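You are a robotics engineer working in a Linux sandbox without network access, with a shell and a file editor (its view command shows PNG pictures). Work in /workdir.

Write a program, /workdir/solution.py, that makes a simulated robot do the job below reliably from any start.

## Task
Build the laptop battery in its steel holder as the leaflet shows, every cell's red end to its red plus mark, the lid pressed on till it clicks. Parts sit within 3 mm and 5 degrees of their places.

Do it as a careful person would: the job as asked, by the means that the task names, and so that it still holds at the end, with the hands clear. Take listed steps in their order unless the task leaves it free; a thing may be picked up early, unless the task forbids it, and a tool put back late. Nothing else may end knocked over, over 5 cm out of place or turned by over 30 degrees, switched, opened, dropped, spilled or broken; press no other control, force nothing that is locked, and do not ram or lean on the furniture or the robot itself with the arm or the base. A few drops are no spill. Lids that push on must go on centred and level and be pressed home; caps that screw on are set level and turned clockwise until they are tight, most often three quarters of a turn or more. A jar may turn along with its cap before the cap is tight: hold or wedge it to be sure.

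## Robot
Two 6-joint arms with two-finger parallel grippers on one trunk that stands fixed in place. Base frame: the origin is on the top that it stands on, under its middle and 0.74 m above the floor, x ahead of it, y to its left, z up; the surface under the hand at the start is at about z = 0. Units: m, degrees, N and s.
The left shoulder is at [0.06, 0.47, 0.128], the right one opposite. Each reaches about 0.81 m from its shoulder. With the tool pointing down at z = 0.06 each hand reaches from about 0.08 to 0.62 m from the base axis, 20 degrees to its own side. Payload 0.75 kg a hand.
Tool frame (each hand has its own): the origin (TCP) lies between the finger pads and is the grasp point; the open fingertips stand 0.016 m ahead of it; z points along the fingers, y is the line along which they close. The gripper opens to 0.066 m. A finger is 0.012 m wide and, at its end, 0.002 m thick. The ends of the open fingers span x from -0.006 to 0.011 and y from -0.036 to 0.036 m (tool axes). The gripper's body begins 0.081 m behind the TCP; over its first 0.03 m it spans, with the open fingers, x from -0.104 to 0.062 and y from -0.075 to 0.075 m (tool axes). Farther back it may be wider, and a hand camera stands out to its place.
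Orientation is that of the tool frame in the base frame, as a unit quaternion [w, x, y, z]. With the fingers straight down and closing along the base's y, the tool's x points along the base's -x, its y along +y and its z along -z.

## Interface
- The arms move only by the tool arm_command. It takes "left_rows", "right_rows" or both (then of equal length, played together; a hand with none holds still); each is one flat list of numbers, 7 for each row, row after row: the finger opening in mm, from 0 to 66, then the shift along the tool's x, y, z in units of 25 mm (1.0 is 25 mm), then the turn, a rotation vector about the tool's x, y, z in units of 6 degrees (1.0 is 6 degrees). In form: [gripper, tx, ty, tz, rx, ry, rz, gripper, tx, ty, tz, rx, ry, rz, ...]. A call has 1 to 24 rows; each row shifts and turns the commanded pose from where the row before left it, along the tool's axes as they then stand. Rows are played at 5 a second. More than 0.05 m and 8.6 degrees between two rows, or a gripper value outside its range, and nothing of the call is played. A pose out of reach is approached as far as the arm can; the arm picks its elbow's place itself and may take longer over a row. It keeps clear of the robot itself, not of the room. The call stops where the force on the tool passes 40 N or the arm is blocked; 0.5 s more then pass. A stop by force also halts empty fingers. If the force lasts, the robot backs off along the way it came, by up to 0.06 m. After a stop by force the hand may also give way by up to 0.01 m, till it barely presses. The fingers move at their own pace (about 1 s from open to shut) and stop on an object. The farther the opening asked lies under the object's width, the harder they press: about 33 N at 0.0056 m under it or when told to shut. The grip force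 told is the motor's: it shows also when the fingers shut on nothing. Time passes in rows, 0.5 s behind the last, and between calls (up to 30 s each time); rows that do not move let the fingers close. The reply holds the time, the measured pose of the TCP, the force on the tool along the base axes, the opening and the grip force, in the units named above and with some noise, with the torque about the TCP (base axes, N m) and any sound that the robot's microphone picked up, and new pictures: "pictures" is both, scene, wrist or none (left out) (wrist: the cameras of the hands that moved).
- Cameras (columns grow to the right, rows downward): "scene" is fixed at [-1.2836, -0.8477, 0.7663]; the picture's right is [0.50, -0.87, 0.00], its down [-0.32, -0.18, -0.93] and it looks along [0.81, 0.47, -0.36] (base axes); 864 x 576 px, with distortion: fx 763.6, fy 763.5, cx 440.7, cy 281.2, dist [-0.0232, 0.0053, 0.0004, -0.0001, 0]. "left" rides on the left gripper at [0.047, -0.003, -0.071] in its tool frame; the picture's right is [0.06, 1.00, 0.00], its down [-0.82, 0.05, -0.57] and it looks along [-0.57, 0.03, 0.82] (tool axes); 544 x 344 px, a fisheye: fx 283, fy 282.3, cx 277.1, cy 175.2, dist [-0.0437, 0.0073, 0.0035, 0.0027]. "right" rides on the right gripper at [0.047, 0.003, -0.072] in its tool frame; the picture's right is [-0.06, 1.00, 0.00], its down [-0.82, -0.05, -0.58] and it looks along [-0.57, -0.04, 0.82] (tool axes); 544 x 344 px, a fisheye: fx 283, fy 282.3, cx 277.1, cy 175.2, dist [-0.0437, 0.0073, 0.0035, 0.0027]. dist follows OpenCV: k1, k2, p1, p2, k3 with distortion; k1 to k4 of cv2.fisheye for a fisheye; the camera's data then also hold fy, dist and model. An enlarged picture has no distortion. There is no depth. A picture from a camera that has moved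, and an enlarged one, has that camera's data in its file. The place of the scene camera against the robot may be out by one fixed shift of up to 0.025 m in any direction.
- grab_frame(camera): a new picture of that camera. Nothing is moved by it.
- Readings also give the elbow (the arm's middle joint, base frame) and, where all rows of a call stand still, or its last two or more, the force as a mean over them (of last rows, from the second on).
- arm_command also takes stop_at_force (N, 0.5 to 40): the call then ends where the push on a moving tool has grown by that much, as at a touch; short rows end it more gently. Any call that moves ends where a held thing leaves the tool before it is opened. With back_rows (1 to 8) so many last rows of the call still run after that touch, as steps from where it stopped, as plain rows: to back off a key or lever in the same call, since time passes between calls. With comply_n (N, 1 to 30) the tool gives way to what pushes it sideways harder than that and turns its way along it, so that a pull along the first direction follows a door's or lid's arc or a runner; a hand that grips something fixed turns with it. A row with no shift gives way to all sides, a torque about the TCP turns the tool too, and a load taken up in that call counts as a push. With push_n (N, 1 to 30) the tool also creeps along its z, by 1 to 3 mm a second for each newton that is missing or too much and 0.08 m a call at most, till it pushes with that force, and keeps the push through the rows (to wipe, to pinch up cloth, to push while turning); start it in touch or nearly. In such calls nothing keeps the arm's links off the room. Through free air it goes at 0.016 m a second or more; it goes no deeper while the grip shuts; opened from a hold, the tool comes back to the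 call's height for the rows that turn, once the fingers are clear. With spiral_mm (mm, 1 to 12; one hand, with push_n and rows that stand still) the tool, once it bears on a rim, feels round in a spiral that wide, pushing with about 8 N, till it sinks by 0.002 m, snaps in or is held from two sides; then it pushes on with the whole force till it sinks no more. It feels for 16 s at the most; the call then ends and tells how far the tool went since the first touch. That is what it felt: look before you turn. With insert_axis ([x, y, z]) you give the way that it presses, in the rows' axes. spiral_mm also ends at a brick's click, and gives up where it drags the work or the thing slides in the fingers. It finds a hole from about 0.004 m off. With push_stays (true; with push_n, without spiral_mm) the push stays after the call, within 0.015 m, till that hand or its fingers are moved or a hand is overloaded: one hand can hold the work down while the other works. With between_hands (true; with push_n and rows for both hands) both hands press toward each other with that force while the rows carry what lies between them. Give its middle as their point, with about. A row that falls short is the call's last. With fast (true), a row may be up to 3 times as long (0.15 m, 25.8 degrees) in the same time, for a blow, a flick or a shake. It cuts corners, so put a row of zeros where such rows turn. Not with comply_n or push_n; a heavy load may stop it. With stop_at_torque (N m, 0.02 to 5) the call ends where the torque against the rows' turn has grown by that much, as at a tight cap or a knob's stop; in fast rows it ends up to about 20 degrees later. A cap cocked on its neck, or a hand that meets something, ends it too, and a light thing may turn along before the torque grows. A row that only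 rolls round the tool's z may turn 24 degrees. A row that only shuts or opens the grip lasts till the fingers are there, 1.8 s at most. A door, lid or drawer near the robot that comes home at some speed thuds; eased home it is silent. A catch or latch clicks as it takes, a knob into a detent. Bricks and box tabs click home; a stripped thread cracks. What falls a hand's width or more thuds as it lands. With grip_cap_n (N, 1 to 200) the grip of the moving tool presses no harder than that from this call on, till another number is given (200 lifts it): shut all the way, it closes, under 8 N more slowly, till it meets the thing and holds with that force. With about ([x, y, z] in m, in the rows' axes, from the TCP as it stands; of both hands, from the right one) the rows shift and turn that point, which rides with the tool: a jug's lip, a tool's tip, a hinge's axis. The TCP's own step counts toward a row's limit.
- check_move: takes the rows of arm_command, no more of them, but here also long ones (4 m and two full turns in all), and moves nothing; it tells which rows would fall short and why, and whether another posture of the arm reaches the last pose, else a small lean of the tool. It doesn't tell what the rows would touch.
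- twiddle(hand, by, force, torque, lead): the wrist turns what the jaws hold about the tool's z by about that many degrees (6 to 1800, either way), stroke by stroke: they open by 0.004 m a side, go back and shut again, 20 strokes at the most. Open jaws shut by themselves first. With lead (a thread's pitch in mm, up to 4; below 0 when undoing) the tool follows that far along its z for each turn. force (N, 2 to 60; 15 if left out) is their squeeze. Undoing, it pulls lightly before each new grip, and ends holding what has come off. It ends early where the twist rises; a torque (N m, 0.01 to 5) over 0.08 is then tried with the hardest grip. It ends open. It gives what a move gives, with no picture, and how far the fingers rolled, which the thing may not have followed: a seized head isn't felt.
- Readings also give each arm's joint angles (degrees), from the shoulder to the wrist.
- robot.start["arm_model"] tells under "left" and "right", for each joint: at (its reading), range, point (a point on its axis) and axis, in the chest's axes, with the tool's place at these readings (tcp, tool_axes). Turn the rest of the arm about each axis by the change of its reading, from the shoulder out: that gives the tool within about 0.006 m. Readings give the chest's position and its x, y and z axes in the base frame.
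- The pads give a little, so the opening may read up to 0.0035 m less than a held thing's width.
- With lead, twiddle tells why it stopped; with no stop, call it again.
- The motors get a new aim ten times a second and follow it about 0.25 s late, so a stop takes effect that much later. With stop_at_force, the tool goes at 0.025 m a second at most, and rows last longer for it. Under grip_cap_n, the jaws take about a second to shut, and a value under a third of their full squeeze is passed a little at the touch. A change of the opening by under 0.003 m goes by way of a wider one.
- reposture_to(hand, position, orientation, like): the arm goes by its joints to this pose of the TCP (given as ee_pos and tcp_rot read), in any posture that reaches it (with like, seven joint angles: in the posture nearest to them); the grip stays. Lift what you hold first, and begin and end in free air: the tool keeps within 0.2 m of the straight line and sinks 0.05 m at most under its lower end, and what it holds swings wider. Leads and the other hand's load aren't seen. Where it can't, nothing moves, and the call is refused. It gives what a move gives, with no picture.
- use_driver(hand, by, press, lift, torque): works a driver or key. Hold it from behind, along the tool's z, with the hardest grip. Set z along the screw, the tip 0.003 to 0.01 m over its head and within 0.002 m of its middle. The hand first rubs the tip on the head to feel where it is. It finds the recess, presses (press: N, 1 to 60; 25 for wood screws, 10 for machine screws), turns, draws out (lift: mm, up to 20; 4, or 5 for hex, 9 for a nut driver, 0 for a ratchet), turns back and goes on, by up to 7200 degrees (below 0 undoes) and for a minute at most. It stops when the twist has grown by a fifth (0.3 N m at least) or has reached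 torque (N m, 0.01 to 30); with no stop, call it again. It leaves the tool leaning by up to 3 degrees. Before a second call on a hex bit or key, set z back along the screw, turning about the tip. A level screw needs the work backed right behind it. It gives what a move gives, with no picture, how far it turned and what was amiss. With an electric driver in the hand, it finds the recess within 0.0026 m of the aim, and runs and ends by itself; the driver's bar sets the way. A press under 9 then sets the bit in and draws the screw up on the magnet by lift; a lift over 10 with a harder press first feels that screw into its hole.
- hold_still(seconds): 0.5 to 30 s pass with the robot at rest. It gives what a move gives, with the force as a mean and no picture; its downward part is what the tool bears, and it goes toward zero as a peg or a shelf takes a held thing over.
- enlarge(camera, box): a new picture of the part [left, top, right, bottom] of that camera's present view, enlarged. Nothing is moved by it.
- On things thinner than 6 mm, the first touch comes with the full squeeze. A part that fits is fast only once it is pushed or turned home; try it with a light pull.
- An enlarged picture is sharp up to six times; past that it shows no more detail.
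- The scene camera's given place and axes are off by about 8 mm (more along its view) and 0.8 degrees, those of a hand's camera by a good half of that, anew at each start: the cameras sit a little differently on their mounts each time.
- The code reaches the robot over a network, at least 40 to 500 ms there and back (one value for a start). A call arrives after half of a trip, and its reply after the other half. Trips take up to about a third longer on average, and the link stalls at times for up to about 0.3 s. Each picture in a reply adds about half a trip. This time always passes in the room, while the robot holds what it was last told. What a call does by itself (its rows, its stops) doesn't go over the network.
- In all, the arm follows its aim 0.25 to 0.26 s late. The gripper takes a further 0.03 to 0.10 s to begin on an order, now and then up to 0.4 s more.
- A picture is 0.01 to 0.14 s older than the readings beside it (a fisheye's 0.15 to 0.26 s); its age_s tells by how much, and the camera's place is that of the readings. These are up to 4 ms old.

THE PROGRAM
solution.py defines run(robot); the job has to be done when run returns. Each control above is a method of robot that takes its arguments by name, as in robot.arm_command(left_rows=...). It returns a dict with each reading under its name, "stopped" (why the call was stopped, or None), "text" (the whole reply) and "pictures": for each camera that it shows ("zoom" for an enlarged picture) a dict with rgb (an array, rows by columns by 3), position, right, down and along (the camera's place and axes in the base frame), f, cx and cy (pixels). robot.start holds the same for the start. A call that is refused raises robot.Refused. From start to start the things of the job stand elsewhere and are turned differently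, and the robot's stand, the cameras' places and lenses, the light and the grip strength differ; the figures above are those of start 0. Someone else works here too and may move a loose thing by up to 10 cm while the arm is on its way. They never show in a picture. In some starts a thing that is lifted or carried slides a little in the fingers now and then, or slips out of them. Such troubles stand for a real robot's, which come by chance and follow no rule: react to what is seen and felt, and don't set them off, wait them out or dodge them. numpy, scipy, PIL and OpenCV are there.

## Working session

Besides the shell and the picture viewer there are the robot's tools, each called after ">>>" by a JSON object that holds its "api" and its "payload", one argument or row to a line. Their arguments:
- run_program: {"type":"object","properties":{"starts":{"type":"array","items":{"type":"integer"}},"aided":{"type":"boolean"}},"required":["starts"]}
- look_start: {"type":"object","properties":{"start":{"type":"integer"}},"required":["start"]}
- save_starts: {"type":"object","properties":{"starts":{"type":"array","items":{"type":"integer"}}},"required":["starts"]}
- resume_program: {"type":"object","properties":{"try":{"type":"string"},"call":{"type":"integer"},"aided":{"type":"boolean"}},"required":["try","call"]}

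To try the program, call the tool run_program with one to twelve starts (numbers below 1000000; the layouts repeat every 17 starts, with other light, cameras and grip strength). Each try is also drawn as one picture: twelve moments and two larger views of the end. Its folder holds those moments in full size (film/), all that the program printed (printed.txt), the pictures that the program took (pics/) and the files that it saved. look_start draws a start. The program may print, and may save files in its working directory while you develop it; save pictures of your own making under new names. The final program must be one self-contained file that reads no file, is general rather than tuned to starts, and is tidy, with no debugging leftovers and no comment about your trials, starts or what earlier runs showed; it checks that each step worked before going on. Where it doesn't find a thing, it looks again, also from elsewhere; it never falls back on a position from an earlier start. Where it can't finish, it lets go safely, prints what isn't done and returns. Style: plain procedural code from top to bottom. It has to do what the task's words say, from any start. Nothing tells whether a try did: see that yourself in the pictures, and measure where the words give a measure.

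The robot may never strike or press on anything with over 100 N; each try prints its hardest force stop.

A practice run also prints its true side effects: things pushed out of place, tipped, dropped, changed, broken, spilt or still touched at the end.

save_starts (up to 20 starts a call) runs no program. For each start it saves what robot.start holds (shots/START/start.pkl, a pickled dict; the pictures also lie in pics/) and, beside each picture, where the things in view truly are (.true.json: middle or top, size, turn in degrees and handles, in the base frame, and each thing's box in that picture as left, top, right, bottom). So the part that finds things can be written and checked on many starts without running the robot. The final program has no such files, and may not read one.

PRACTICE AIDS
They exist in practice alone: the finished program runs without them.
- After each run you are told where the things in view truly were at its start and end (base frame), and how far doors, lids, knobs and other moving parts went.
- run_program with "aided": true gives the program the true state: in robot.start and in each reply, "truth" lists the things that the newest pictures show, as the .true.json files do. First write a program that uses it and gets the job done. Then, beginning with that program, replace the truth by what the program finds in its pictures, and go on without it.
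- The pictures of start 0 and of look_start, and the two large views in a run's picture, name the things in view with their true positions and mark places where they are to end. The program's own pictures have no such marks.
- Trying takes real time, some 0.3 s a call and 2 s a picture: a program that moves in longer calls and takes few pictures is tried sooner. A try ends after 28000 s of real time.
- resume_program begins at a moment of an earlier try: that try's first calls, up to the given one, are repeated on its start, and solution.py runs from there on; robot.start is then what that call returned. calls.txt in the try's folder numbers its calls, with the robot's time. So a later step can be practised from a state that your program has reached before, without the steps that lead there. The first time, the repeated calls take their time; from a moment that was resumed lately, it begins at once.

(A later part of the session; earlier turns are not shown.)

View /workdir/runs/063_start155/film.png

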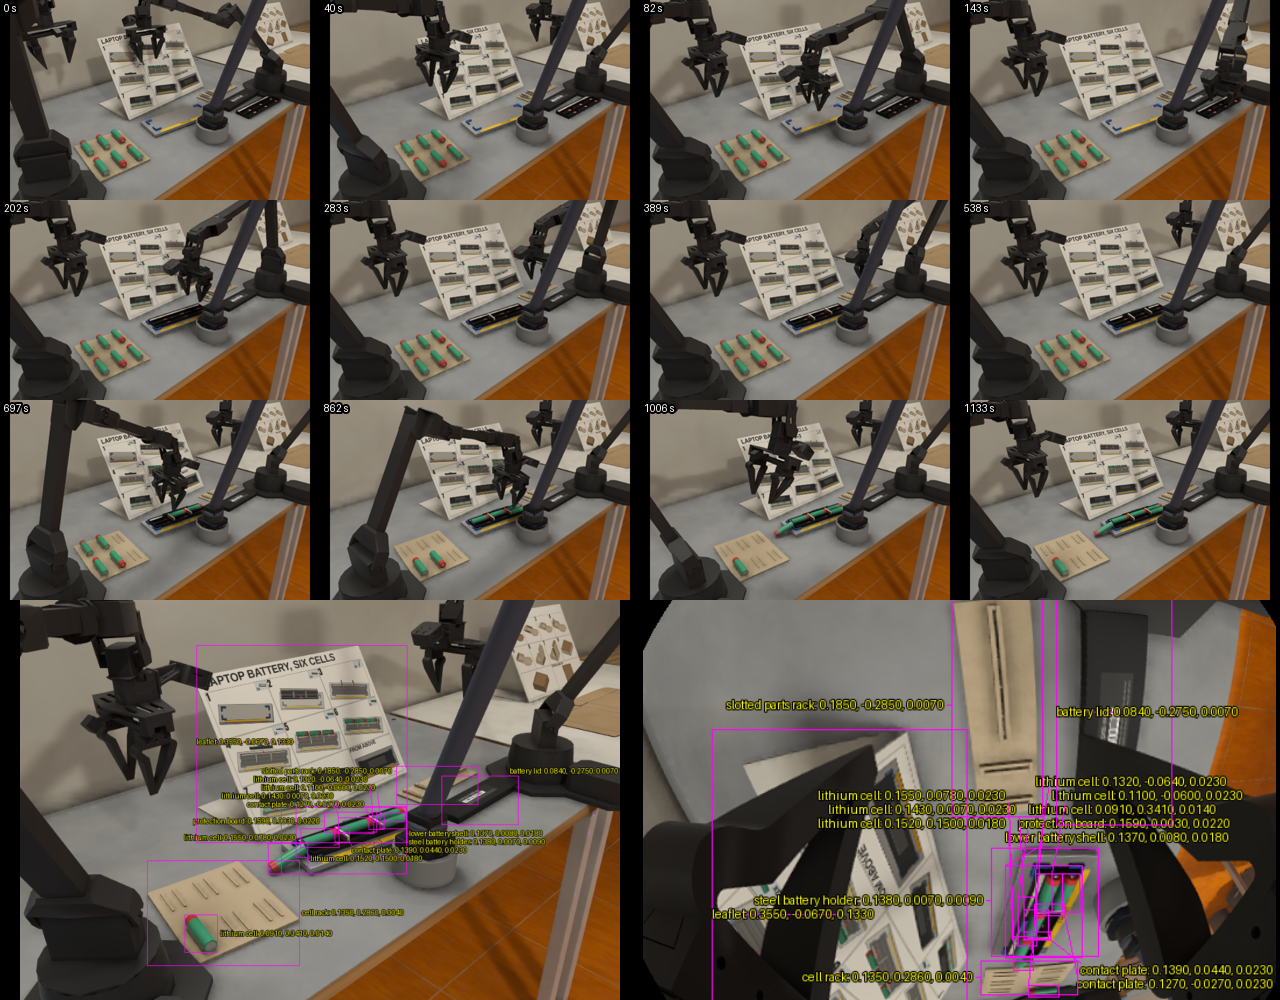

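View /workdir/runs/063_start160/film.png

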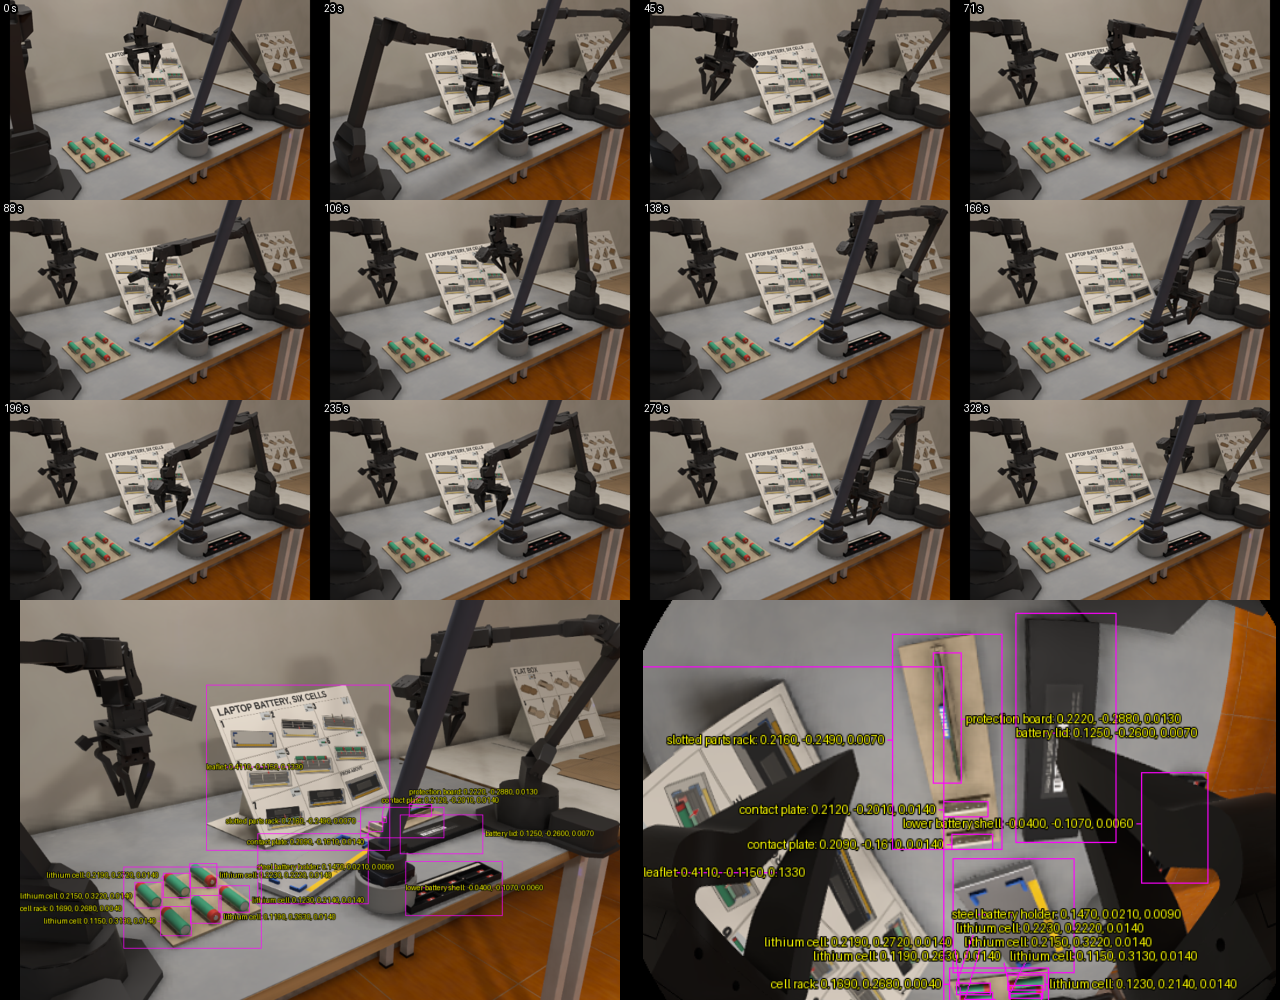

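```bash
cd /workdir && sed -n 420,830p solution.py
```

```text
def hand_at(arm, joints):
    frame = pose(*arm["shoulder"], joints[0], joints[1]) @ pose(UPPER_ARM, pitch=joints[2]) @ pose(FOREARM)
    frame[:3, :3] = frame[:3, :3] @ Rotation.from_euler("XYX", joints[3:], degrees=True).as_matrix() @ STRAIGHT
    return frame @ pose(z=WRIST) @ HAND


def reading(arm, name):
    return np.array(arm["reply"][arm["side"] + "_" + name])


def read_pose(arm):
    """The hand's pose as the motors tell it."""
    tool = pose(*1000 * reading(arm, "ee_pos"))
    tool[:3, :3] = Rotation.from_quat(np.roll(reading(arm, "tcp_rot"), -1)).as_matrix()
    return tool @ HAND


def hand_pose(arm):
    """The hand's pose with the joints' errors taken out."""
    return hand_at(arm, joints_at(arm, read_pose(arm)) + arm["errors"])


def rows_through(arm, goals, stride=25, turn=8):
    rows, tool = [], read_pose(arm) @ inv(HAND)
    for goal in goals:
        goal = hand_at(arm, joints_at(arm, goal) - arm["errors"]) @ inv(HAND)
        way = to_twist(inv(tool) @ goal)
        count = int(max(norm(way[:3]) / stride, norm(way[3:]) / turn)) + 1
        for k in range(count):
            shift = Rotation.from_rotvec(-way[3:] * k / count, degrees=True).apply(way[:3] / count)
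            rows.append([arm["opening"], *shift / 25, *way[3:] / count / 6])
        tool = goal
    return rows


def play(arm, rows, **options):
    for first in range(0, len(rows), 24):
        flat = [float(value) for row in rows[first:first + 24] for value in row]
        arm["reply"] = arm["robot"].arm_command(**{arm["side"] + "_rows": flat}, **options)
        arm["clicked"] |= any(sound in str(arm["reply"].get("heard")) for sound in ("snap", "click"))
        if arm["reply"]["stopped"]:
            raise RuntimeError(arm["reply"]["stopped"])
        if "leant on" in arm["reply"]["text"]:
            raise RuntimeError("an arm has touched something")


def rest(arm, count):
    return [[arm["opening"], 0, 0, 0, 0, 0, 0]] * count


def go(arm, *goals, stride=25):
    play(arm, rows_through(arm, goals, stride) + rest(arm, 1))
    arm["strain"] = arm["strain"] + to_twist(inv(hand_pose(arm)) @ goals[-1])


def set_opening(arm, opening, **options):
    arm["opening"] = opening
    play(arm, rest(arm, 4), **options)


def outward(arm, point):
    return unit((point - arm["shoulder"]) * (1, 1, 0))


def from_shoulder(arm, frame):
    return norm(frame[:2, 3] - arm["shoulder"][:2])


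def rise(arm, height):
    """Lifts the hand slowly by at least that much, leaning the aim against the sag toward the shoulder."""
    start = hand_pose(arm)
    away = outward(arm, start[:3, 3])
    go(arm, pose(*5 * away + (0, 0, 14)) @ start, pose(*6 * away + (0, 0, height + 14)) @ start, stride=6)
    short = start[2, 3] + height - hand_pose(arm)[2, 3]
    if short > 3:
        go(arm, pose(z=short + 3) @ hand_pose(arm), stride=6)


def hub(arm):
    """A place on the arm's own side where the hand can turn freely, clear of the mast and the shoulder."""
    return pose(160, 220 * arm["sign"], 70, -90 * arm["sign"])


def off_mast(hand):
    """The hand's pose, moved outward as far as it takes to keep the open fingers clear of the mast."""
    return pose(*unit(hand[:2, 3]) * max(0, 120 - norm(hand[:2, 3]))) @ hand


def route(arm, goal):
    """A way to the goal that stays above the things on the table and makes its large turns at the hub."""
    now, middle = hand_pose(arm), hub(arm)
    first, last = (pose(z=max(0, middle[2, 3] - end[2, 3])) @ end for end in (now, goal))
    turn = norm(to_twist(inv(now) @ goal)[3:])
    if norm(goal[:2, 3] - now[:2, 3]) < 170 and turn < 40:
        return [first, last, goal]
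    return [first, put_at(now, middle[:3, 3])] + [middle] * int(turn > 120) + [put_at(goal, middle[:3, 3]), last, goal]


def upright_at_hub(arm, hand):
    """The pose high over the hub from which the wrist has only to bend to point the hand that way."""
    bend = np.degrees(np.arccos(hand[2, 2])) * unit(np.cross(hand[:3, 2], (0, 0, 1)))
    return put_at(from_twist(np.r_[0, 0, 0, bend]) @ hand, hub(arm)[:3, 3] + (0, 0, 80))


def travel(arm, goal):
    now = hand_pose(arm)
    if now[2, 2] < 0.82 and now[2, 3] > 120:
        go(arm, now @ pose(z=40), upright_at_hub(arm, now), stride=15)
    go(arm, *route(arm, goal))


def in_reach(arm, goals):
    flat = [float(value) for row in rows_through(arm, goals, 1000, 90) for value in row]
    return "short" not in arm["robot"].check_move(**{arm["side"] + "_rows": flat})["text"]


def park(arm):
    spot = pose(220, 330 * arm["sign"], 180, -90 * arm["sign"])
    if norm(spot[:3, 3] - hand_pose(arm)[:3, 3]) > 60:
        travel(arm, spot)


def inch(arm, goal, way, step, gain=0.55, slack=1.0):
    """One short step along the way, which also makes up for part of the error across it.

    Errors that are smaller than the jerk of a sticking joint are left alone.
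    """
    now = hand_pose(arm)
    error, up = goal[:3, 3] - now[:3, 3], now[:3, 2]
    error -= error @ way * way
    across = np.cross((0, 0, 1), outward(arm, now[:3, 3]))
    swing, twist = error @ across, to_twist(goal @ inv(now))[3:] @ up
    error -= swing * across
    swing, twist = swing * (abs(swing) > 0.4 * slack), twist * (abs(twist) > 0.15 * slack)
    turn = gain * (np.degrees(np.cross(swing * across, up) / (WRIST + 16)) + twist * up)
    go(arm, put_at(from_twist(np.r_[0, 0, 0, turn]) @ now, now[:3, 3] + gain * (error + swing * across) + step * way))
    if "out of reach" in arm["reply"]["text"]:
        raise RuntimeError("the hand cannot get there")


def glide(arm, goal, up=(0, 0, 1), mouth=0.0, force=6.5, beyond=0.0):
    """Lowers the hand to the goal, or up to `beyond` past it, till it bears on something; gives its height above the goal.

    Just over the height `mouth` it slows down till it is lined up.
    """
    up, forces = np.array(up, float), []
    for _ in range(70):
        error = goal[:3, 3] - hand_pose(arm)[:3, 3]
        height = -error @ up
        forces.append(reading(arm, "contact_force"))
        push = forces[-1] - np.median(forces[:7], 0)
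        touching = push @ up > 2 or norm(push) > 4
        if not touching:
            arm["strain"] = np.zeros(6)
        if height < 0.5 - beyond or push @ up > force:
            break
        astray = 0 < mouth < height < mouth + 4 and norm(error + height * up) > 0.8
        inch(arm, goal, -up, 0.5 if astray else np.clip(0.09 * height, 1.5, 5), 0 if touching or height < mouth - 4 else 0.55)
    return height


def slide(arm, way, length, gain=0.0):
    """Moves the hand sideways by that length, or till what it holds meets a wall."""
    start, free = hand_pose(arm), reading(arm, "contact_force")
    for _ in range(16):
        if (hand_pose(arm) - start)[:3, 3] @ way > length or (free - reading(arm, "contact_force")) @ way > 6:
            break
        inch(arm, start, way, 1, gain)


def haul(arm, way, length):
    """Moves the hand that far along the way with what it bears on, under a light push down."""
    start = hand_pose(arm)
    for _ in range(45):
        force = reading(arm, "contact_force")
        if (hand_pose(arm) - start)[:3, 3] @ way > length or force @ way < -33:
            break
        go(arm, pose(*2.5 * way + (0, 0, np.clip(0.3 * (force[2] - 3), -0.8, 2.5))) @ hand_pose(arm))
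    ease(arm)


def stroke(arm, goal, way, length):
    """Sets the shut fingers on what lies at the goal, and draws it that far along the way."""
    arm["opening"] = 0
    travel(arm, pose(z=30) @ goal)
    glide(arm, goal, force=3, beyond=8)
    haul(arm, way, length)
    rise(arm, 25)


def drag(arm, spot, way, length):
    """A stroke at a spot of the table, with the hand leaning away from the mast."""
    ahead = way * np.sign(way @ outward(arm, spot))
    lean = np.cross((0, 0, 1), unit(spot)) * np.clip(85 - norm(spot) / 2, 0, 22)
    stroke(arm, pose(*spot) @ from_twist(np.r_[0, 0, 0, lean]) @ pose(yaw=bearing(ahead), pitch=10), way, length)


def press(arm, way, force):
    play(arm, rest(arm, 12), push_n=force, insert_axis=(way @ (hand_pose(arm) @ inv(HAND))[:3, :3]).tolist())


def ease(arm, lift=0.0):
    """Takes back what the aim has gone past the hand since it touched, so that the arm stops pushing."""
    go(arm, pose(z=lift) @ hand_pose(arm) @ from_twist(-arm["strain"]))
    arm["strain"] = np.zeros(6)


# ---------------------------------------------------------------- finding things

SHOWN = 0.35  # the least score at which a thing counts as seen
# For each kind: the height of its tell-tale colours, those colours, the height of its origin and the least score in a map.
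LOOKS = {"shell": (5, ("red", "black"), 0, 0.35), "lid": (10, ("black",), 0, 0.4), "rack": (5, ("tan",), 0, 0.35),
         "cell": (15, ("green", "red"), 14, 0.4)}


def new_arm(robot, side, built):
    """An arm's state. Each arm keeps its own map of the things; both share the list of parts that are built in."""
    sign = 1 if side == "left" else -1
    arm = {"robot": robot, "side": side, "sign": sign, "shoulder": np.array([60.0, 470 * sign, 128]), "reply": robot.start,
           "errors": np.zeros(6), "strain": np.zeros(6), "opening": 66, "held": None, "things": {}, "homes": {},
           "shell": SEATS["shell"], "built": built, "misses": [], "in_vain": 0, "fingers_found": False, "clicked": False}
    picture = robot.start["pictures"][side]
    camera = pose(*1000 * np.array(picture["position"]))
    camera[:3, :3] = Rotation.from_matrix(np.c_[picture["right"], picture["down"], picture["along"]]).as_matrix()
    arm["eye"] = inv(read_pose(arm)) @ camera
    return arm


def look(arm, zoom=0, toward=None):
    """A view from the hand's camera; zoom adds an enlargement, that many pixels wide, round a point."""
    play(arm, rest(arm, 2), pictures="wrist")
    pictures, hand = [arm["reply"]["pictures"][arm["side"]]], hand_pose(arm)
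    if zoom:
        middle = project(pictures[0], moved(inv(hand @ arm["eye"]), [toward]))[0]
        left, top = np.clip(middle - zoom / 2, 0, np.array(pictures[0]["rgb"].shape[1::-1]) - zoom).astype(int).tolist()
        pictures.append(arm["robot"].enlarge(camera=arm["side"], box=[left, top, left + zoom, top + zoom])["pictures"]["zoom"])
    return {"pictures": pictures, "hand": hand, "camera": hand @ arm["eye"], "joints": joints_at(arm, read_pose(arm)),
            "others": [(inv(arm["eye"]), fingers(arm["width"] if arm["held"] else arm["opening"])),
                       (inv(hand @ arm["eye"]) @ pose(pitch=-90), SHAPES["mast"])]}


def measure(view, things, names, doubt, *searches, riders=(), least=SHOWN):
    """Corrects the poses of the named things, as one rigid group, if the view shows them; tells how plainly it does.

    doubt and each search hold three shifts and three turns along the axes of the first thing.
    Riders go along with the group and hide parts of it.
    """
    first, lens = things[names[0]], inv(view["camera"])
    model = [(inv(first) @ things[name], SHAPES[kind(name)]) for name in names]
    model += [(inv(first) @ things[name], hidden(name)) for name in riders]
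    names = [*names, *riders]
    view = dict(view, others=view["others"] + [(lens @ things[name], SHAPES[kind(name)]) for name in things if name not in names])
    guess = np.eye(4)
    for spans in searches:
        guess = guess @ from_twist(scan(view, model, lens @ first @ guess, spans, norm((lens @ first)[:3, 3]) / 100))
    found = first @ from_twist(fit([view], model, lambda _, x: lens @ first @ from_twist(x), doubt, to_twist(guess), (5, 3, 3, 2)))
    score = shown(view, model, lens @ found)
    if score > least:
        things.update({name: found @ place for name, (place, _) in zip(names, model)})
    return score


def find_fingers(arm):
    """Corrects where the camera sits on the hand, from its view of the open fingers."""
    view = dict(look(arm, 250, moved(hand_pose(arm), (0, 0, 5))), others=[])
    model, frame = [(np.eye(4), fingertips(66))], inv(arm["eye"])
    guess = scan(view, model, frame, (16, 16, 18, 0, 0, 0), 1.3)
    found = frame @ from_twist(fit([view], model, lambda _, x: frame @ from_twist(x), (8, 8, 8, 0.3, 0.3, 0.3), guess, (4, 3, 2)))
    if shown(view, model, found) > 0.8:
        arm["eye"], arm["fingers_found"] = inv(found), True


def find_holder(arm):
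    """The holder's rough pose, and the views from above that it took to find it."""
    views = []
    travel(arm, pose(z=110) @ hub(arm))
    for x, y in ((160, 30), (115, 85), (230, 70), (160, -60)):
        go(arm, pose(x, y * arm["sign"], 180, -90 * arm["sign"], 15 + y / 10))
        views.append(look(arm))
        if arm["held"]:
            views[-1]["others"].append((inv(arm["eye"]) @ arm["grasp"], hidden(arm["held"])))
        score, holder = match(views, SHAPES["holder"], 14, ("blue", "yellow"), (150, 0), (170, 170), 1)[0]
        plain = measure(views[-1], {"holder": holder}, ["holder"], (10, 10, 10, 3, 3, 4), (12, 12, 0, 0, 0, 4))
        if score > (0.25 if plain > 0.85 else 0.6):
            return holder, views
    raise RuntimeError("the holder was not found")


def calibrate(arm):
    """Finds the holder, and the errors of the arm's joints from views of it."""
    holder, views = find_holder(arm)
    views = views[-1:]

    def placed(view, x):
        camera = hand_at(arm, view["joints"] + x[:6]) @ pose(pitch=x[6], roll=x[7]) @ arm["eye"]
        return inv(camera) @ holder @ pose(x[8], x[9], 0, x[10])

    model, doubt = [(np.eye(4), SHAPES["holder"])], (0.7, 1, 1, 3, 2, 3, 0.4, 0.4, 30, 30, 6)
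    x = fit(views, model, placed, doubt, np.r_[arm["errors"], np.zeros(5)], (14, 10, 6, 3))
    for spot in (pose(10, 0, 110), pose(20, 0, 45), pose(-45, 0, 55), pose(0, 0, 75, 60 * arm["sign"])):
        arm["errors"] = x[:6]
        go(arm, off_mast(holder @ pose(x[8], x[9]) @ facing(arm, holder) @ spot))
        if not arm["fingers_found"]:
            find_fingers(arm)
        views.append(look(arm))
        x = fit(views, model, placed, doubt, x, (24, 16, 10, 6, 3, 2))
        if min(shown(view, model, placed(view, x)) for view in views) < 0.6:
            raise RuntimeError("the holder is not where it was seen")
    if not arm["fingers_found"]:
        raise RuntimeError(f"the {arm['side']} camera does not show its fingers")
    arm["errors"], arm["eye"] = x[:6], pose(pitch=x[6], roll=x[7]) @ arm["eye"]
    arm["things"]["holder"] = holder @ pose(x[8], x[9], 0, x[10])


def survey(arm):
    """Views that cover the table on the arm's side, from other places after each search in vain."""
    views, shift = [], (0, 35, -20)[arm["in_vain"] % 3]
    arm["opening"] = 66
    travel(arm, pose(z=110) @ hub(arm))
    for x, y in ((220, 250), (170, 330), (60, 270), (170, 130), (150, 30)):
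        go(arm, pose(x + shift, y * arm["sign"], 200, -90 * arm["sign"], min(20, 10 + y / 10)))
        views.append(look(arm))
    return views


def gap_to(things, name, point):
    """The level way from a thing's outline to the point; zero if the point is over the thing."""
    local, body = moved(inv(things[name]), point), SHAPES[kind(name)][0]["points"]
    return things[name][:3, :3] @ ((local - np.clip(local, body.min(0), body.max(0))) * (1, 1, 0))


def is_by_holder(arm, spot):
    return norm(gap_to(arm["things"], "holder", spot[:3, 3])) < 16


def is_at_hand(arm, spot):
    """Whether a spot is this arm's to see to: it is by the holder or on the arm's side."""
    return is_by_holder(arm, spot) or spot[1, 3] * arm["sign"] > -60


def confirm(views, things, wanted, spot):
    """The score and the pose of a thing near that spot, on the table or on top of something, in the view that shows most of it."""
    model = [(spot, SHAPES[wanted])]
    view = max(views, key=lambda view: len(outline(view["pictures"][0], inv(view["camera"]), model, view["others"])["points"]))
    sight, tries = view["camera"][:3, 3] - spot[:3, 3], []
    on_top = any(not gap_to(things, name, spot[:3, 3]).any() for name in ("holder", "lid") if name in things)
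    for raised in (0,) if wanted == "rack" else (0, 10, 20)[on_top:]:
        for yaw in (0, 180) if wanted in ("lid", "rack") else (0,):
            group = {wanted: pose(*sight * raised / sight[2]) @ spot @ pose(yaw=yaw)}
            if wanted == "rack":
                group["board"] = group["rack"] @ RACKED["board"]
            tilt = 0.5 + raised / 2
            score = measure(view, group, list(group), (8, 8, 3, 0.01 if wanted == "cell" else tilt, tilt, 4), (9, 9, 0, 0, 0, 4))
            tries.append((score - raised / 300, group[wanted]))
        if max(score for score, _ in tries) > 0.8:
            break
    return max(tries, key=lambda found: found[0])


def spot_things(arm, views, wanted):
    """The poses of the loose things of that kind that the views show at hand, the plainest first."""
    height, tints, base, least = LOOKS[wanted]
    found = match(views, SHAPES[wanted], height, tints, (140, 170 * arm["sign"]), (320, 320), 9 if wanted == "cell" else 4)
    found = [confirm(views, arm["things"], wanted, pose(z=base) @ spot) for score, spot in found if score > least]
    spots = [seat_of(arm, name) for name in arm["built"] if kind(name) == wanted]
    count = len(spots)
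    for score, spot in sorted(found, key=lambda found: -found[0]):
        apart = all(norm(spot[:2, 3] - other[:2, 3]) > 14 for other in spots)
        if apart and is_at_hand(arm, spot) and score > (0.78 if wanted == "cell" and not is_by_holder(arm, spot) else 0.62):
            spots.append(spot)
    return spots[count:]


def take_stock(arm):
    """Makes the arm's map of the loose things anew, and gives the views."""
    views, things = survey(arm), arm["things"]
    loose = [name for name in SEATS if name not in arm["built"]]
    for name in loose + ["rack"]:
        things.pop(name, None)
    for wanted in LOOKS:
        names = [name for name in loose + ["rack"] * ("board" in loose) if kind(name) == wanted]
        if names:
            things.update(zip(names, sorted(spot_things(arm, views, wanted)[:len(names)], key=lambda spot: -from_shoulder(arm, spot))))
    if "rack" in things:
        things.update({name: things["rack"] @ RACKED[name] for name in loose if name in RACKED})
    return views


def seat_of(arm, name):
    holder = arm["things"]["holder"]
    return holder @ SEATS[name] if name == "shell" else holder @ arm["shell"] @ SEATS[name]


def see_holder(arm, view, span=4):
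    """Corrects the pose of the holder, and of the shell in its corners; tells whether the view shows them."""
    built, holder = arm["built"], level(arm["things"]["holder"])
    things = dict(arm["things"], holder=holder)
    things.update({name: holder @ arm["shell"] @ (np.eye(4) if name == "shell" else SEATS[name]) for name in built})
    search = (span, span, 0, 0, 0, span / 6)
    score = measure(view, things, ["holder"] + built[:1], (4, 4, 1, 0.3, 0.3, 2), search, riders=built[1:], least=0.3)
    if score < (0.3 if is_near(holder, things["holder"], 3) else 0.55):
        return False
    if built:
        measure(view, things, ["holder"], (0.7, 0.7, 0.01, 0.01, 0.01, 0.3), riders=built)
        measure(view, things, ["shell"], (0.7, 0.7, 0.01, 0.01, 0.01, 0.3), riders=built[1:])
        arm["shell"] = inv(things["holder"]) @ things["shell"]
    arm["things"].update(things)
    return True


def view_holder(arm, x, zoom=0, toward=(0, 0, 0)):
```

```bash
cd /workdir && sed -n 830,1240p solution.py
```

```text
def view_holder(arm, x, zoom=0, toward=(0, 0, 0)):
    """A view of the holder with the open hand over its x; follows the holder if it has been moved."""
    arm["opening"] = 66
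    for _ in range(3):
        holder = arm["things"]["holder"]
        travel(arm, off_mast(holder @ pose(x, 0, 56) @ facing(arm, holder)))
        view = look(arm, zoom, moved(holder, toward))
        if see_holder(arm, view, 14):
            return view
        arm["things"]["holder"] = find_holder(arm)[0]
    raise RuntimeError("the holder is not where it was seen")


# ---------------------------------------------------------------- taking a part

# For each kind: the hand's pose on it; the width held; the openings to take it and to let it go; the height over its
# seat at which it enters; the push that shows that it has landed; the width of the enlargements; how far behind the
# seat the hand stands to look at it; how it may move in the fingers and lie in its seat (a doubt and a search for each).
GRIPS = {
    "shell": {"hand": pose(z=3), "width": 55.3, "open": 66, "free": 66, "mouth": 8, "force": 6.5, "zoom": 0,
              "backs": (67, 20), "slip": ((3, 0.2, 1.5, 1, 4, 1), (8, 0, 0, 0, 8, 0)),
              "play": ((2, 2, 2, 3, 2, 1), (3, 3, 4, 0, 0, 0))},
    "plate": {"hand": pose(z=10.5, yaw=90), "width": 3.6, "open": 16, "free": 30, "mouth": 10, "force": 3, "zoom": 190,
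              "backs": (35, -30), "slip": ((0.2, 3, 1, 2, 0.7, 0.7), (0, 9, 0, 0, 0, 0)),
              "play": ((0.5, 2, 2, 8, 4, 2), (2, 5, 5, 18, 0, 0))},
    "board": {"hand": pose(0, 2.4, 11.2), "width": 6.4, "open": 18, "free": 22, "mouth": 10, "force": 3.5, "zoom": 190,
              "backs": (45, 10), "slip": ((3, 0.2, 1, 1, 0.05, 1), (8, 0, 0, 0, 0, 0)),
              "play": ((2, 1, 2, 4, 1, 1), (3, 2, 4, 0, 0, 0))},
    "cell": {"hand": pose(z=-4.5), "width": 18, "open": 25, "free": 21.5, "mouth": 0, "force": 6, "zoom": 190,
             "backs": (45, 10), "slip": ((3, 0.2, 1.5, 0.01, 4, 1), (8, 0, 0, 0, 8, 0)),
             "play": ((0.02, 1, 4, 0.01, 8, 1), (0, 2, 7, 0, 12, 0))},
    "lid": {"hand": pose(z=3.5), "width": 59, "open": 66, "free": 66, "mouth": 8, "force": 3, "zoom": 0,
            "backs": (67, 20), "slip": ((3, 0.2, 1.5, 1, 4, 1), (20, 0, 0, 0, 8, 0)),
            "play": ((2, 2, 2, 3, 2, 1), (3, 3, 4, 0, 0, 0))},
    "fallen_plate": {"width": 17, "free": 48},
    "fallen_board": {"width": 16, "free": 32},
}
WIDE = ("shell", "lid")


def facing(arm, frame):
    """No turn or a half turn, whichever makes a hand lined up with the frame look away from its shoulder."""
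    return pose(yaw=180 * (frame[1, 0] * arm["sign"] > 0))


def usual_grip(arm, name):
    """The hand's pose on the part, turned so that it suits the arm at the holder."""
    holder = arm["things"]["holder"]
    return GRIPS[kind(name)]["hand"] @ (pose(yaw=180 * (holder[0, 1] < 0)) if kind(name) == "plate" else facing(arm, holder))


def choose_grip(arm, name):
    """The hand's pose on the part and the roll about the part's x that keeps the hand clear of the robot; None if none does."""
    grip, things = usual_grip(arm, name), arm["things"]
    by_shoulder = from_shoulder(arm, things[name]) < 200
    if name in WIDE:  # something may lie beside its middle
        grip = pose((0, 50, -50)[arm["misses"].count(name) % 3]) @ grip
    if kind(name) != "cell" and not by_shoulder:
        return grip, 0
    away = outward(arm, things[name][:3, 3]) if by_shoulder else unit(things[name][:3, 3] * (1, 1, 0))
    for lean in (0, 7, 14, 20) if kind(name) == "cell" else (0,):
        roll = -lean * np.sign(away @ things[name][:3, 1])
        part, shallower = pose(*-6 * away) @ things[name] @ pose(roll=roll), pose(z=lean / 7) @ grip
        if in_reach(arm, route(arm, part @ pose(z=35) @ shallower) + [part @ shallower]):
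            return shallower, roll
    return None


def draw_nearer(arm, name):
    """Draws a part, or the rack that it is in, a little away from the arm's foot."""
    things = arm["things"]
    middle, way = things[name][:3, 3], outward(arm, things[name][:3, 3])
    axis = things[name][:3, int(kind(name) == "cell")]
    spot = middle + 75 * axis * np.sign(axis @ way) + (0, 0, {"cell": -9, "lid": 14}.get(kind(name), 2))
    if name in RACKED and "rack" in things:
        spot = moved(things["rack"], (-68, 0, 5))
    drag(arm, spot, way, np.clip(172 - from_shoulder(arm, things[name]), 20, 32))


def roll_free(arm, name):
    """Rolls a cell that lies against something a little toward the open table."""
    things = arm["things"]
    middle, across = things[name][:3, 3], level(things[name])[:3, 1]
    away = things["holder"][:3, 3] - middle
    for other in {"holder", "lid", "rack"} & set(things):
        if 0 < norm(gap_to(things, other, middle)) < 22:
            away = gap_to(things, other, middle)
    way = across * np.sign(across @ away)
    drag(arm, middle - 2 * way + (0, 0, 9), way, 18)


def holds(arm):
    return max(arm["width"] - 2.4, 0.25) < 1000 * reading(arm, "opening") < arm["width"] + 1.5


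def shut_on(arm, name, grasp):
    """Shuts the fingers on the part, which has that pose in the hand's frame; tells whether they hold it."""
    set_opening(arm, 0, grip_cap_n=200)
    arm.update(held=name, grasp=grasp, first_grasp=grasp, width=GRIPS[kind(name)]["width"])
    return holds(arm)


def draw_out(arm):
    """Slides a long part out from under the arm's foot, just above the table."""
    hand = hand_pose(arm)
    for shift in range(0, 100, 5):
        shoulder = moved(inv(hand @ pose(shift)), arm["shoulder"])
        if norm(np.maximum(np.abs(shoulder[:2]) - (109, 30), 0)) > 125:
            break
    if shift:
        go(arm, hand @ pose(6, 0, 14, pitch=-3), hand @ pose(shift + 3, 0, 14, pitch=-3), stride=8)


def tilt_doubt(things, name):
    """How unsure a part's roll and pitch are: little if it lies level."""
    tilt = 0.4 if things[name][2, 2] > 0.9995 else 4
    return 0.01 if kind(name) == "cell" else tilt, tilt


def locate(arm, name, grip, roll):
    """Corrects the part's pose from two heights over it, and gives the lower view."""
    spec, things = GRIPS[kind(name)], arm["things"]
    racked = [other for other in RACKED if "rack" in things and other in things
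              and is_near(things[other], things["rack"] @ RACKED[other], 10)]
    group = ["rack"] + racked if name in racked else [name]
    arm["opening"] = max(spec["open"], 45)
    travel(arm, things[name] @ pose(roll=roll) @ pose(z=55) @ grip)
    view, search = look(arm), (40 if name in WIDE else 15, 15, 0, 0, 0, 6)
    score = measure(view, things, group, (8, 8, 3, *tilt_doubt(things, name), 4), search, least=0.25)
    if score < (0.25 if "rack" in group else 0.4):
        raise RuntimeError(f"{name} is not where it was seen")
    if name in WIDE:  # one side of it may rest on something
        measure(view, things, group, (4, 4, 6, 8, 8, 2), (6, 4, 0, 16, 0, 0), least=max(score + 0.06, 0.85))
    go(arm, things[name] @ pose(roll=roll) @ pose(z=24) @ grip)
    view = look(arm, spec["zoom"] and 210, things[name][:3, 3])
    if measure(view, things, group, (2, 2, 2, *tilt_doubt(things, name), 1), (3, 3, 0, 0, 0, 0)) < (0.8 if name in WIDE else 0.55):
        raise RuntimeError(f"{name} is not where it was seen")
    if name == "board":
        measure(view, things, [name], (2, 1, 0.5, 1, 0.1, 1), (5, 0, 0, 0, 0, 0))
    return view


def pick(arm, name, grip, roll):
    """Looks at the part, grips it and lifts it."""
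    spec, things = GRIPS[kind(name)], arm["things"]
    locate(arm, name, grip, roll)
    on_holder = any(is_near(things[name], seat_of(arm, other), 15) for other in SEATS if kind(other) == kind(name))
    # Round a cell in the shell, the fingers must land on the walls and not outside them.
    arm["opening"] = 20 if on_holder and kind(name) == "cell" else spec["open"]
    part = things[name] @ pose(roll=roll)
    height = glide(arm, part @ grip, part[:3, 2], force=4)
    ease(arm, 1.5)
    if kind(name) == "cell" and height + grip[2, 3] > 0.5 and not on_holder:
        rise(arm, 25)
        roll_free(arm, name)
        raise RuntimeError(f"the fingers do not get round {name}")
    if on_holder:
        set_opening(arm, 0, grip_cap_n=3)
    if not shut_on(arm, name, inv(grip) @ pose(z=-height)):
        arm["misses"].append(name)
        raise RuntimeError(f"{name} was not gripped")
    if name in WIDE:
        draw_out(arm)
    arm["homes"].setdefault(name, level(hand_pose(arm) @ arm["grasp"], part[2, 3]))
    rise(arm, 15)


def arm_for(arms, name):
    """The arm that holds the part or is nearest to it; if neither knows where it is, they look for it."""
    for arm in list(arms):
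        if not any(name in other["things"] for other in arms):
            make_room(arms, arm)
            take_stock(arm)
    seeing = [arm for arm in arms if name in arm["things"]]
    if not seeing:
        for arm in arms:
            arm["in_vain"] += 1
        raise RuntimeError(f"{name} was not found")
    best = max(seeing, key=lambda arm: (arm["held"] == name, arm["things"][name][1, 3] * arm["sign"] + 150 * (arm is arms[0])))
    make_room(arms, best)
    return best


def make_room(arms, arm):
    """Parks the other arm, and puts this one first in the list."""
    arms.sort(key=lambda other: other is not arm)
    park(arms[1])


# ---------------------------------------------------------------- building a part in

def off_seat(arm, name):
    return to_twist(inv(seat_of(arm, name)) @ arm["things"][name])


def over_seat(arm, height):
    """The hand's pose with the held part that high over its seat; in the front row the finger must land on the wall."""
    ahead = 1.0 if SEATS[arm["held"]][1, 3] == FRONT_ROW else 0.0
    return seat_of(arm, arm["held"]) @ pose(0, -ahead, height) @ inv(arm["grasp"])


def look_at_held(arm, zoom=True):
    """Corrects how the held part lies in the fingers, and gives the view."""
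    name = arm["held"]
    view = look(arm, zoom and GRIPS[kind(name)]["zoom"], moved(hand_pose(arm), (-15, 0, -5)))
    if name in RACKED:  # a thin part shows too little of itself for one fit to build on all of the last
        slid = to_twist(arm["grasp"] @ inv(arm["first_grasp"])) * (1, 0, 1, 0, 1, 0) * (name != "board")
        arm["grasp"] = from_twist(slid) @ arm["first_grasp"]
    held = {name: view["hand"] @ arm["grasp"]}
    shadow = [(inv(arm["eye"]), [box((-5, 40), (-20, 20), (12, 13), "hidden")])] * (kind(name) == "plate")
    measure(dict(view, others=view["others"] + shadow), held, [name], *GRIPS[kind(name)]["slip"], least=0.2)
    arm["things"][name], arm["grasp"] = held[name], inv(view["hand"]) @ held[name]
    if not holds(arm):
        raise RuntimeError(f"{name} has slipped out of the fingers")
    return view


def bring(arm):
    """Carries the held part to its seat, and follows the holder if it has been moved.

    A wide part hides the holder, so the camera looks from beside it; that only tells whether it still stands there.
    """
    wide, followed = arm["held"] in WIDE, False
    for _ in range(3):
        holder, shell = arm["things"]["holder"], arm["shell"]
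        beside = pose(70 if holder[0, 3] < 180 else -70, 75 * arm["sign"]) if wide else np.eye(4)
        travel(arm, beside @ over_seat(arm, 48))
        if see_holder(arm, look_at_held(arm, zoom=False), 14):
            if wide and not followed and is_near(holder, arm["things"]["holder"], 5):
                arm["things"]["holder"], arm["shell"] = holder, shell
            return
        arm["things"]["holder"], followed = find_holder(arm)[0], True
    raise RuntimeError("the holder is not where it was seen")


def set_lid_on(arm, slack):
    """Lets the lid go just over the rim if it is centred but for the slack; held any longer, it would jolt the parts inside."""
    goal, down = over_seat(arm, 0), np.array([0, 0, -1.0])
    for _ in range(3):
        glide(arm, goal, mouth=11, force=3, beyond=-11.5)
        for _ in range(16):
            x, y, height, _, _, yaw = to_twist(inv(goal) @ hand_pose(arm))
            if height < 9.7 and max(abs(x), abs(y) + abs(yaw)) < slack:
                set_opening(arm, GRIPS["lid"]["free"])
                return True
            if height < 8:
                break
            inch(arm, goal, down, 0.6, slack=0.6)
        slide(arm, -down, 5, 0.55)
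    return False


def lower(arm, failures):
    """Lowers the held part into its seat; tells whether it went in.

    A part that has slid down in the fingers lands early, so the slack grows with each failure. A cell that has
    landed on a plate is tipped up at that end, and is then lowered a little farther from it. A thin part
    that keeps missing its slot is tried to either side of it.
    """
    name, slack = arm["held"], (3.3 if arm["held"] == "board" else 2.4) + 0.6 * failures
    spec, cell = GRIPS[kind(name)], kind(name) == "cell"
    aside = 1.2 * np.sign(off_seat(arm, name)[4]) if cell and failures else 0
    go(arm, over_seat(arm, 34 if cell else 27), stride=10)
    view = look_at_held(arm)
    if name not in WIDE:
        see_holder(arm, view)
    if name == "lid":
        return set_lid_on(arm, slack / 5)
    goal = pose(*aside * seat_of(arm, name)[:3, 0]) @ over_seat(arm, 0)
    if name in RACKED:
        goal = goal @ pose(y=(0, 0, 0.7, -0.7, 1.4, -1.4)[failures])
    height = glide(arm, goal, mouth=spec["mouth"], force=spec["force"], beyond=3)
    if not cell:
        return height < slack
    look_at_held(arm)
    off = off_seat(arm, name)
    return off[2] < 8 + slack and abs(off[4]) < 12


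def open_fingers(arm):
    """Opens the fingers round the held part; if they wedge between walls, it first takes the part a little higher."""
    opening = GRIPS[kind(arm["held"])]["free"]
    ease(arm, 1.5)
    if arm["held"] == "board":  # the rear finger has to clear the shell's wall
        set_opening(arm, arm["width"] + 2.5)
        slide(arm, np.array([0, 0, 1.0]), 1.5, 0.55)
    for _ in range(3):
        set_opening(arm, opening, grip_cap_n=200)
        if 1000 * reading(arm, "opening") > opening - 1.3:
            return
        set_opening(arm, 0)
        slide(arm, np.array([0, 0, 1.0]), 2, 0.55)
    set_opening(arm, opening)


def let_go(arm):
    open_fingers(arm)
    arm["held"] = None
    rise(arm, 25)


def inspect(arm, name):
    """Looks slantwise at the part's seat and notes how the part lies; gives the view if it sits well.

    If the part does not show, a steeper view, which cannot tell its height, may find it for another grip.
    """
    things, spec = arm["things"], GRIPS[kind(name)]
    points = np.vstack([body["points"] for body in SHAPES[kind(name)]])
    arm["opening"] = 66
    for steep, back in enumerate(spec["backs"]):
        travel(arm, off_mast(level(seat_of(arm, name), 58) @ facing(arm, things["holder"]) @ pose(-back)))
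        things[name] = seat_of(arm, name)
        view = look(arm, spec["zoom"] and 220, things[name][:3, 3])
        see_holder(arm, view)
        things[name] = seat_of(arm, name)
        if measure(view, things, [name], *spec["play"]) > 0.5:
            off = off_seat(arm, name)
            raised = (moved(from_twist(off), points) - points)[:, 2].max()
            highest, steepest = {"cell": (4.8, 2.3), "lid": (3.3, 0.6)}.get(kind(name), (3.3, 90))
            sits = raised < highest and abs(off[1]) < 2.6 and abs(off[4]) < steepest
            return view if sits and not steep else None
    del things[name]
    raise RuntimeError(f"{name} is not in its seat")


def settle(arm, name):
    """Inspects the part; a cell that rests on a rib or wall with one end is first stroked toward its other end."""
    for left in reversed(range(3)):
        view = inspect(arm, name)
        seat, off = seat_of(arm, name), off_seat(arm, name)
        if view or not left or kind(name) != "cell" or abs(off[1]) > 2.6 or abs(off[4]) > 11:
            return view
        stroke(arm, seat @ pose(z=12) @ facing(arm, seat), np.sign(off[4]) * seat[:3, 0], 5)


def clear_spot(arm):
    """A pose for the held part on the clearest place of the table, tilted so that a thin part falls on a face."""
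    others = {name: place for name, place in arm["things"].items() if name != arm["held"]}
    spots = [np.array(spot) for spot in corners(range(5, 230, 10), np.arange(0, 230, 20) * arm["sign"], (0,)) if norm(spot) > 190]
    spot = max(spots, key=lambda spot: min(norm(gap_to(others, name, spot + (0, y, 0))) for name in others for y in (-45, 0, 45)))
    along, normal = arm["grasp"][:3, 0], arm["grasp"][:3, 2] * np.sign(arm["grasp"][2, 2])
    roll = np.clip(np.degrees(np.arcsin(np.cross(normal, (0, 0, 1)) @ along)), -30, 30)
    hand = pose(yaw=-90 * arm["sign"]) @ from_twist(np.r_[0, 0, 0, roll * along])
    return put_at(hand @ arm["grasp"], spot + (0, 0, 6 + abs(roll) / 3))


def put_back(arm):
    """Lays the held part down where this hand first picked it up, or else on a clear spot."""
    home = (arm["homes"][arm["held"]] if arm["held"] in arm["homes"] else clear_spot(arm)) @ inv(arm["grasp"])
    travel(arm, pose(z=30) @ home)
    glide(arm, home, force=3)
    arm["things"].pop(arm["held"], None)
    let_go(arm)


# ---------------------------------------------------------------- getting back a plate or the board that has fallen

# How to seek a fallen part, or the upper edge of a plate that stands on the table: its tint, height and least score in a
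# map; the things that would pass for it, and how far from them it must lie; and the rolls at which it may lie.
SOUGHT = {
    "fallen_plate": {"tint": "pale", "height": 10, "least": 0.3, "alike": ("holder", "shell", "lid"), "margin": 0,
                     "rolls": (0, 45, -45)},
    "plate_edge": {"tint": "pale", "height": 17, "least": 0.45, "alike": ("holder", "shell", "lid", "rack"), "margin": 3,
                   "rolls": (0,)},
    "fallen_board": {"tint": "moss", "height": 10, "least": 0.02, "alike": ("cell",), "margin": 35,
                     "rolls": (0, 50, 90, 135, 180, 230, 310)},
}
# A fallen part's origin is at its middle, its x along it and its y toward its top edge. For each kind: its own frame in
# the fallen one, and the grips on it, each as the hand's x, the hand's yaw and the opening.
FALLEN = {
    "fallen_plate": {"own": pose(y=-8.5, roll=-90) @ pose(yaw=-90), "grips": ((14, 0, 27), (-14, 0, 27), (0, 90, 48), (0, 0, 27))},
    "fallen_board": {"own": pose(y=-8, roll=-90) @ pose(yaw=180), "grips": ((26, 0, 27), (-26, 0, 27), (47, 0, 27), (-47, 0, 27))},
}


def ground(things, points):
    """The height of the table, or of the known things on it, at each point."""
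    scene = [(pose(z=-1e5) @ place, SHAPES[kind(name)]) for name, place in things.items()]
    ways = unit(np.c_[points[:, :2], np.full(len(points), -1e5)])
    return np.maximum(1e5 + cast(scene, ways)[0] * ways[:, 2], 0)


def handy(arm, frame):
    """The frame or its half turn, whichever keeps the broad side of the hand from the mast and the shoulder."""
    return frame @ pose(yaw=180 * (frame[0, 0] < 2 * frame[1, 0] * arm["sign"]))


def examine(arm, name, spot):
    """Looks closely for the fallen part, from both its sides; gives how plainly it shows, its pose and the views."""
    arm["opening"], views, tries = 66, [], []
    for side in (-22, 22):
        travel(arm, handy(arm, level(spot, 70)) @ pose(15, side))
        views.append(look(arm, 150 * (name != "fallen_board"), spot[:3, 3]))
    for z, yaw, roll in corners((6, 20), (0, 180) if name == "fallen_board" else (0,), SOUGHT[name]["rolls"]):
        model, start = [(pose(yaw=yaw, roll=roll), SHAPES[name])], level(spot, z)
        guess = scan(views[0], model, inv(views[0]["camera"]) @ start, (14, 12, 0, 0, 0, 6), 1.5)
        found = start @ from_twist(fit(views, model, lambda view, x: inv(view["camera"]) @ start @ from_twist(x),
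                                       (12, 12, 6, 15, 10, 8), guess, (6, 4, 3, 2)))
        tries.append((np.mean([shown(view, model, inv(view["camera"]) @ found) for view in views]), found @ model[0][0]))
    return *max(tries, key=lambda found: found[0]), views


def is_reversed(views, plate):
    """Whether the plate's steel strip, which lies nearer to its top edge, is on the other side than the pose has it."""
    points, unlike = moved(plate, corners(range(-13, 14), (-3.5, 0, 3.5), (1.8 * np.sign(plate[2, 2]),))), np.zeros(3)
    for view in views:
        picture = view["pictures"][-1]
        colours = np.log(sample(picture["rgb"], project(picture, moved(inv(view["camera"]), points)).reshape(-1, 3, 2)) + 8)
        change = gaussian_filter1d(colours - colours[:, 1:2], 2, axis=0)
        unlike += np.hypot(change.mean(2) / 3, change[..., 2] - change[..., 0]).mean(0)
    return unlike[0] < unlike[2]
```

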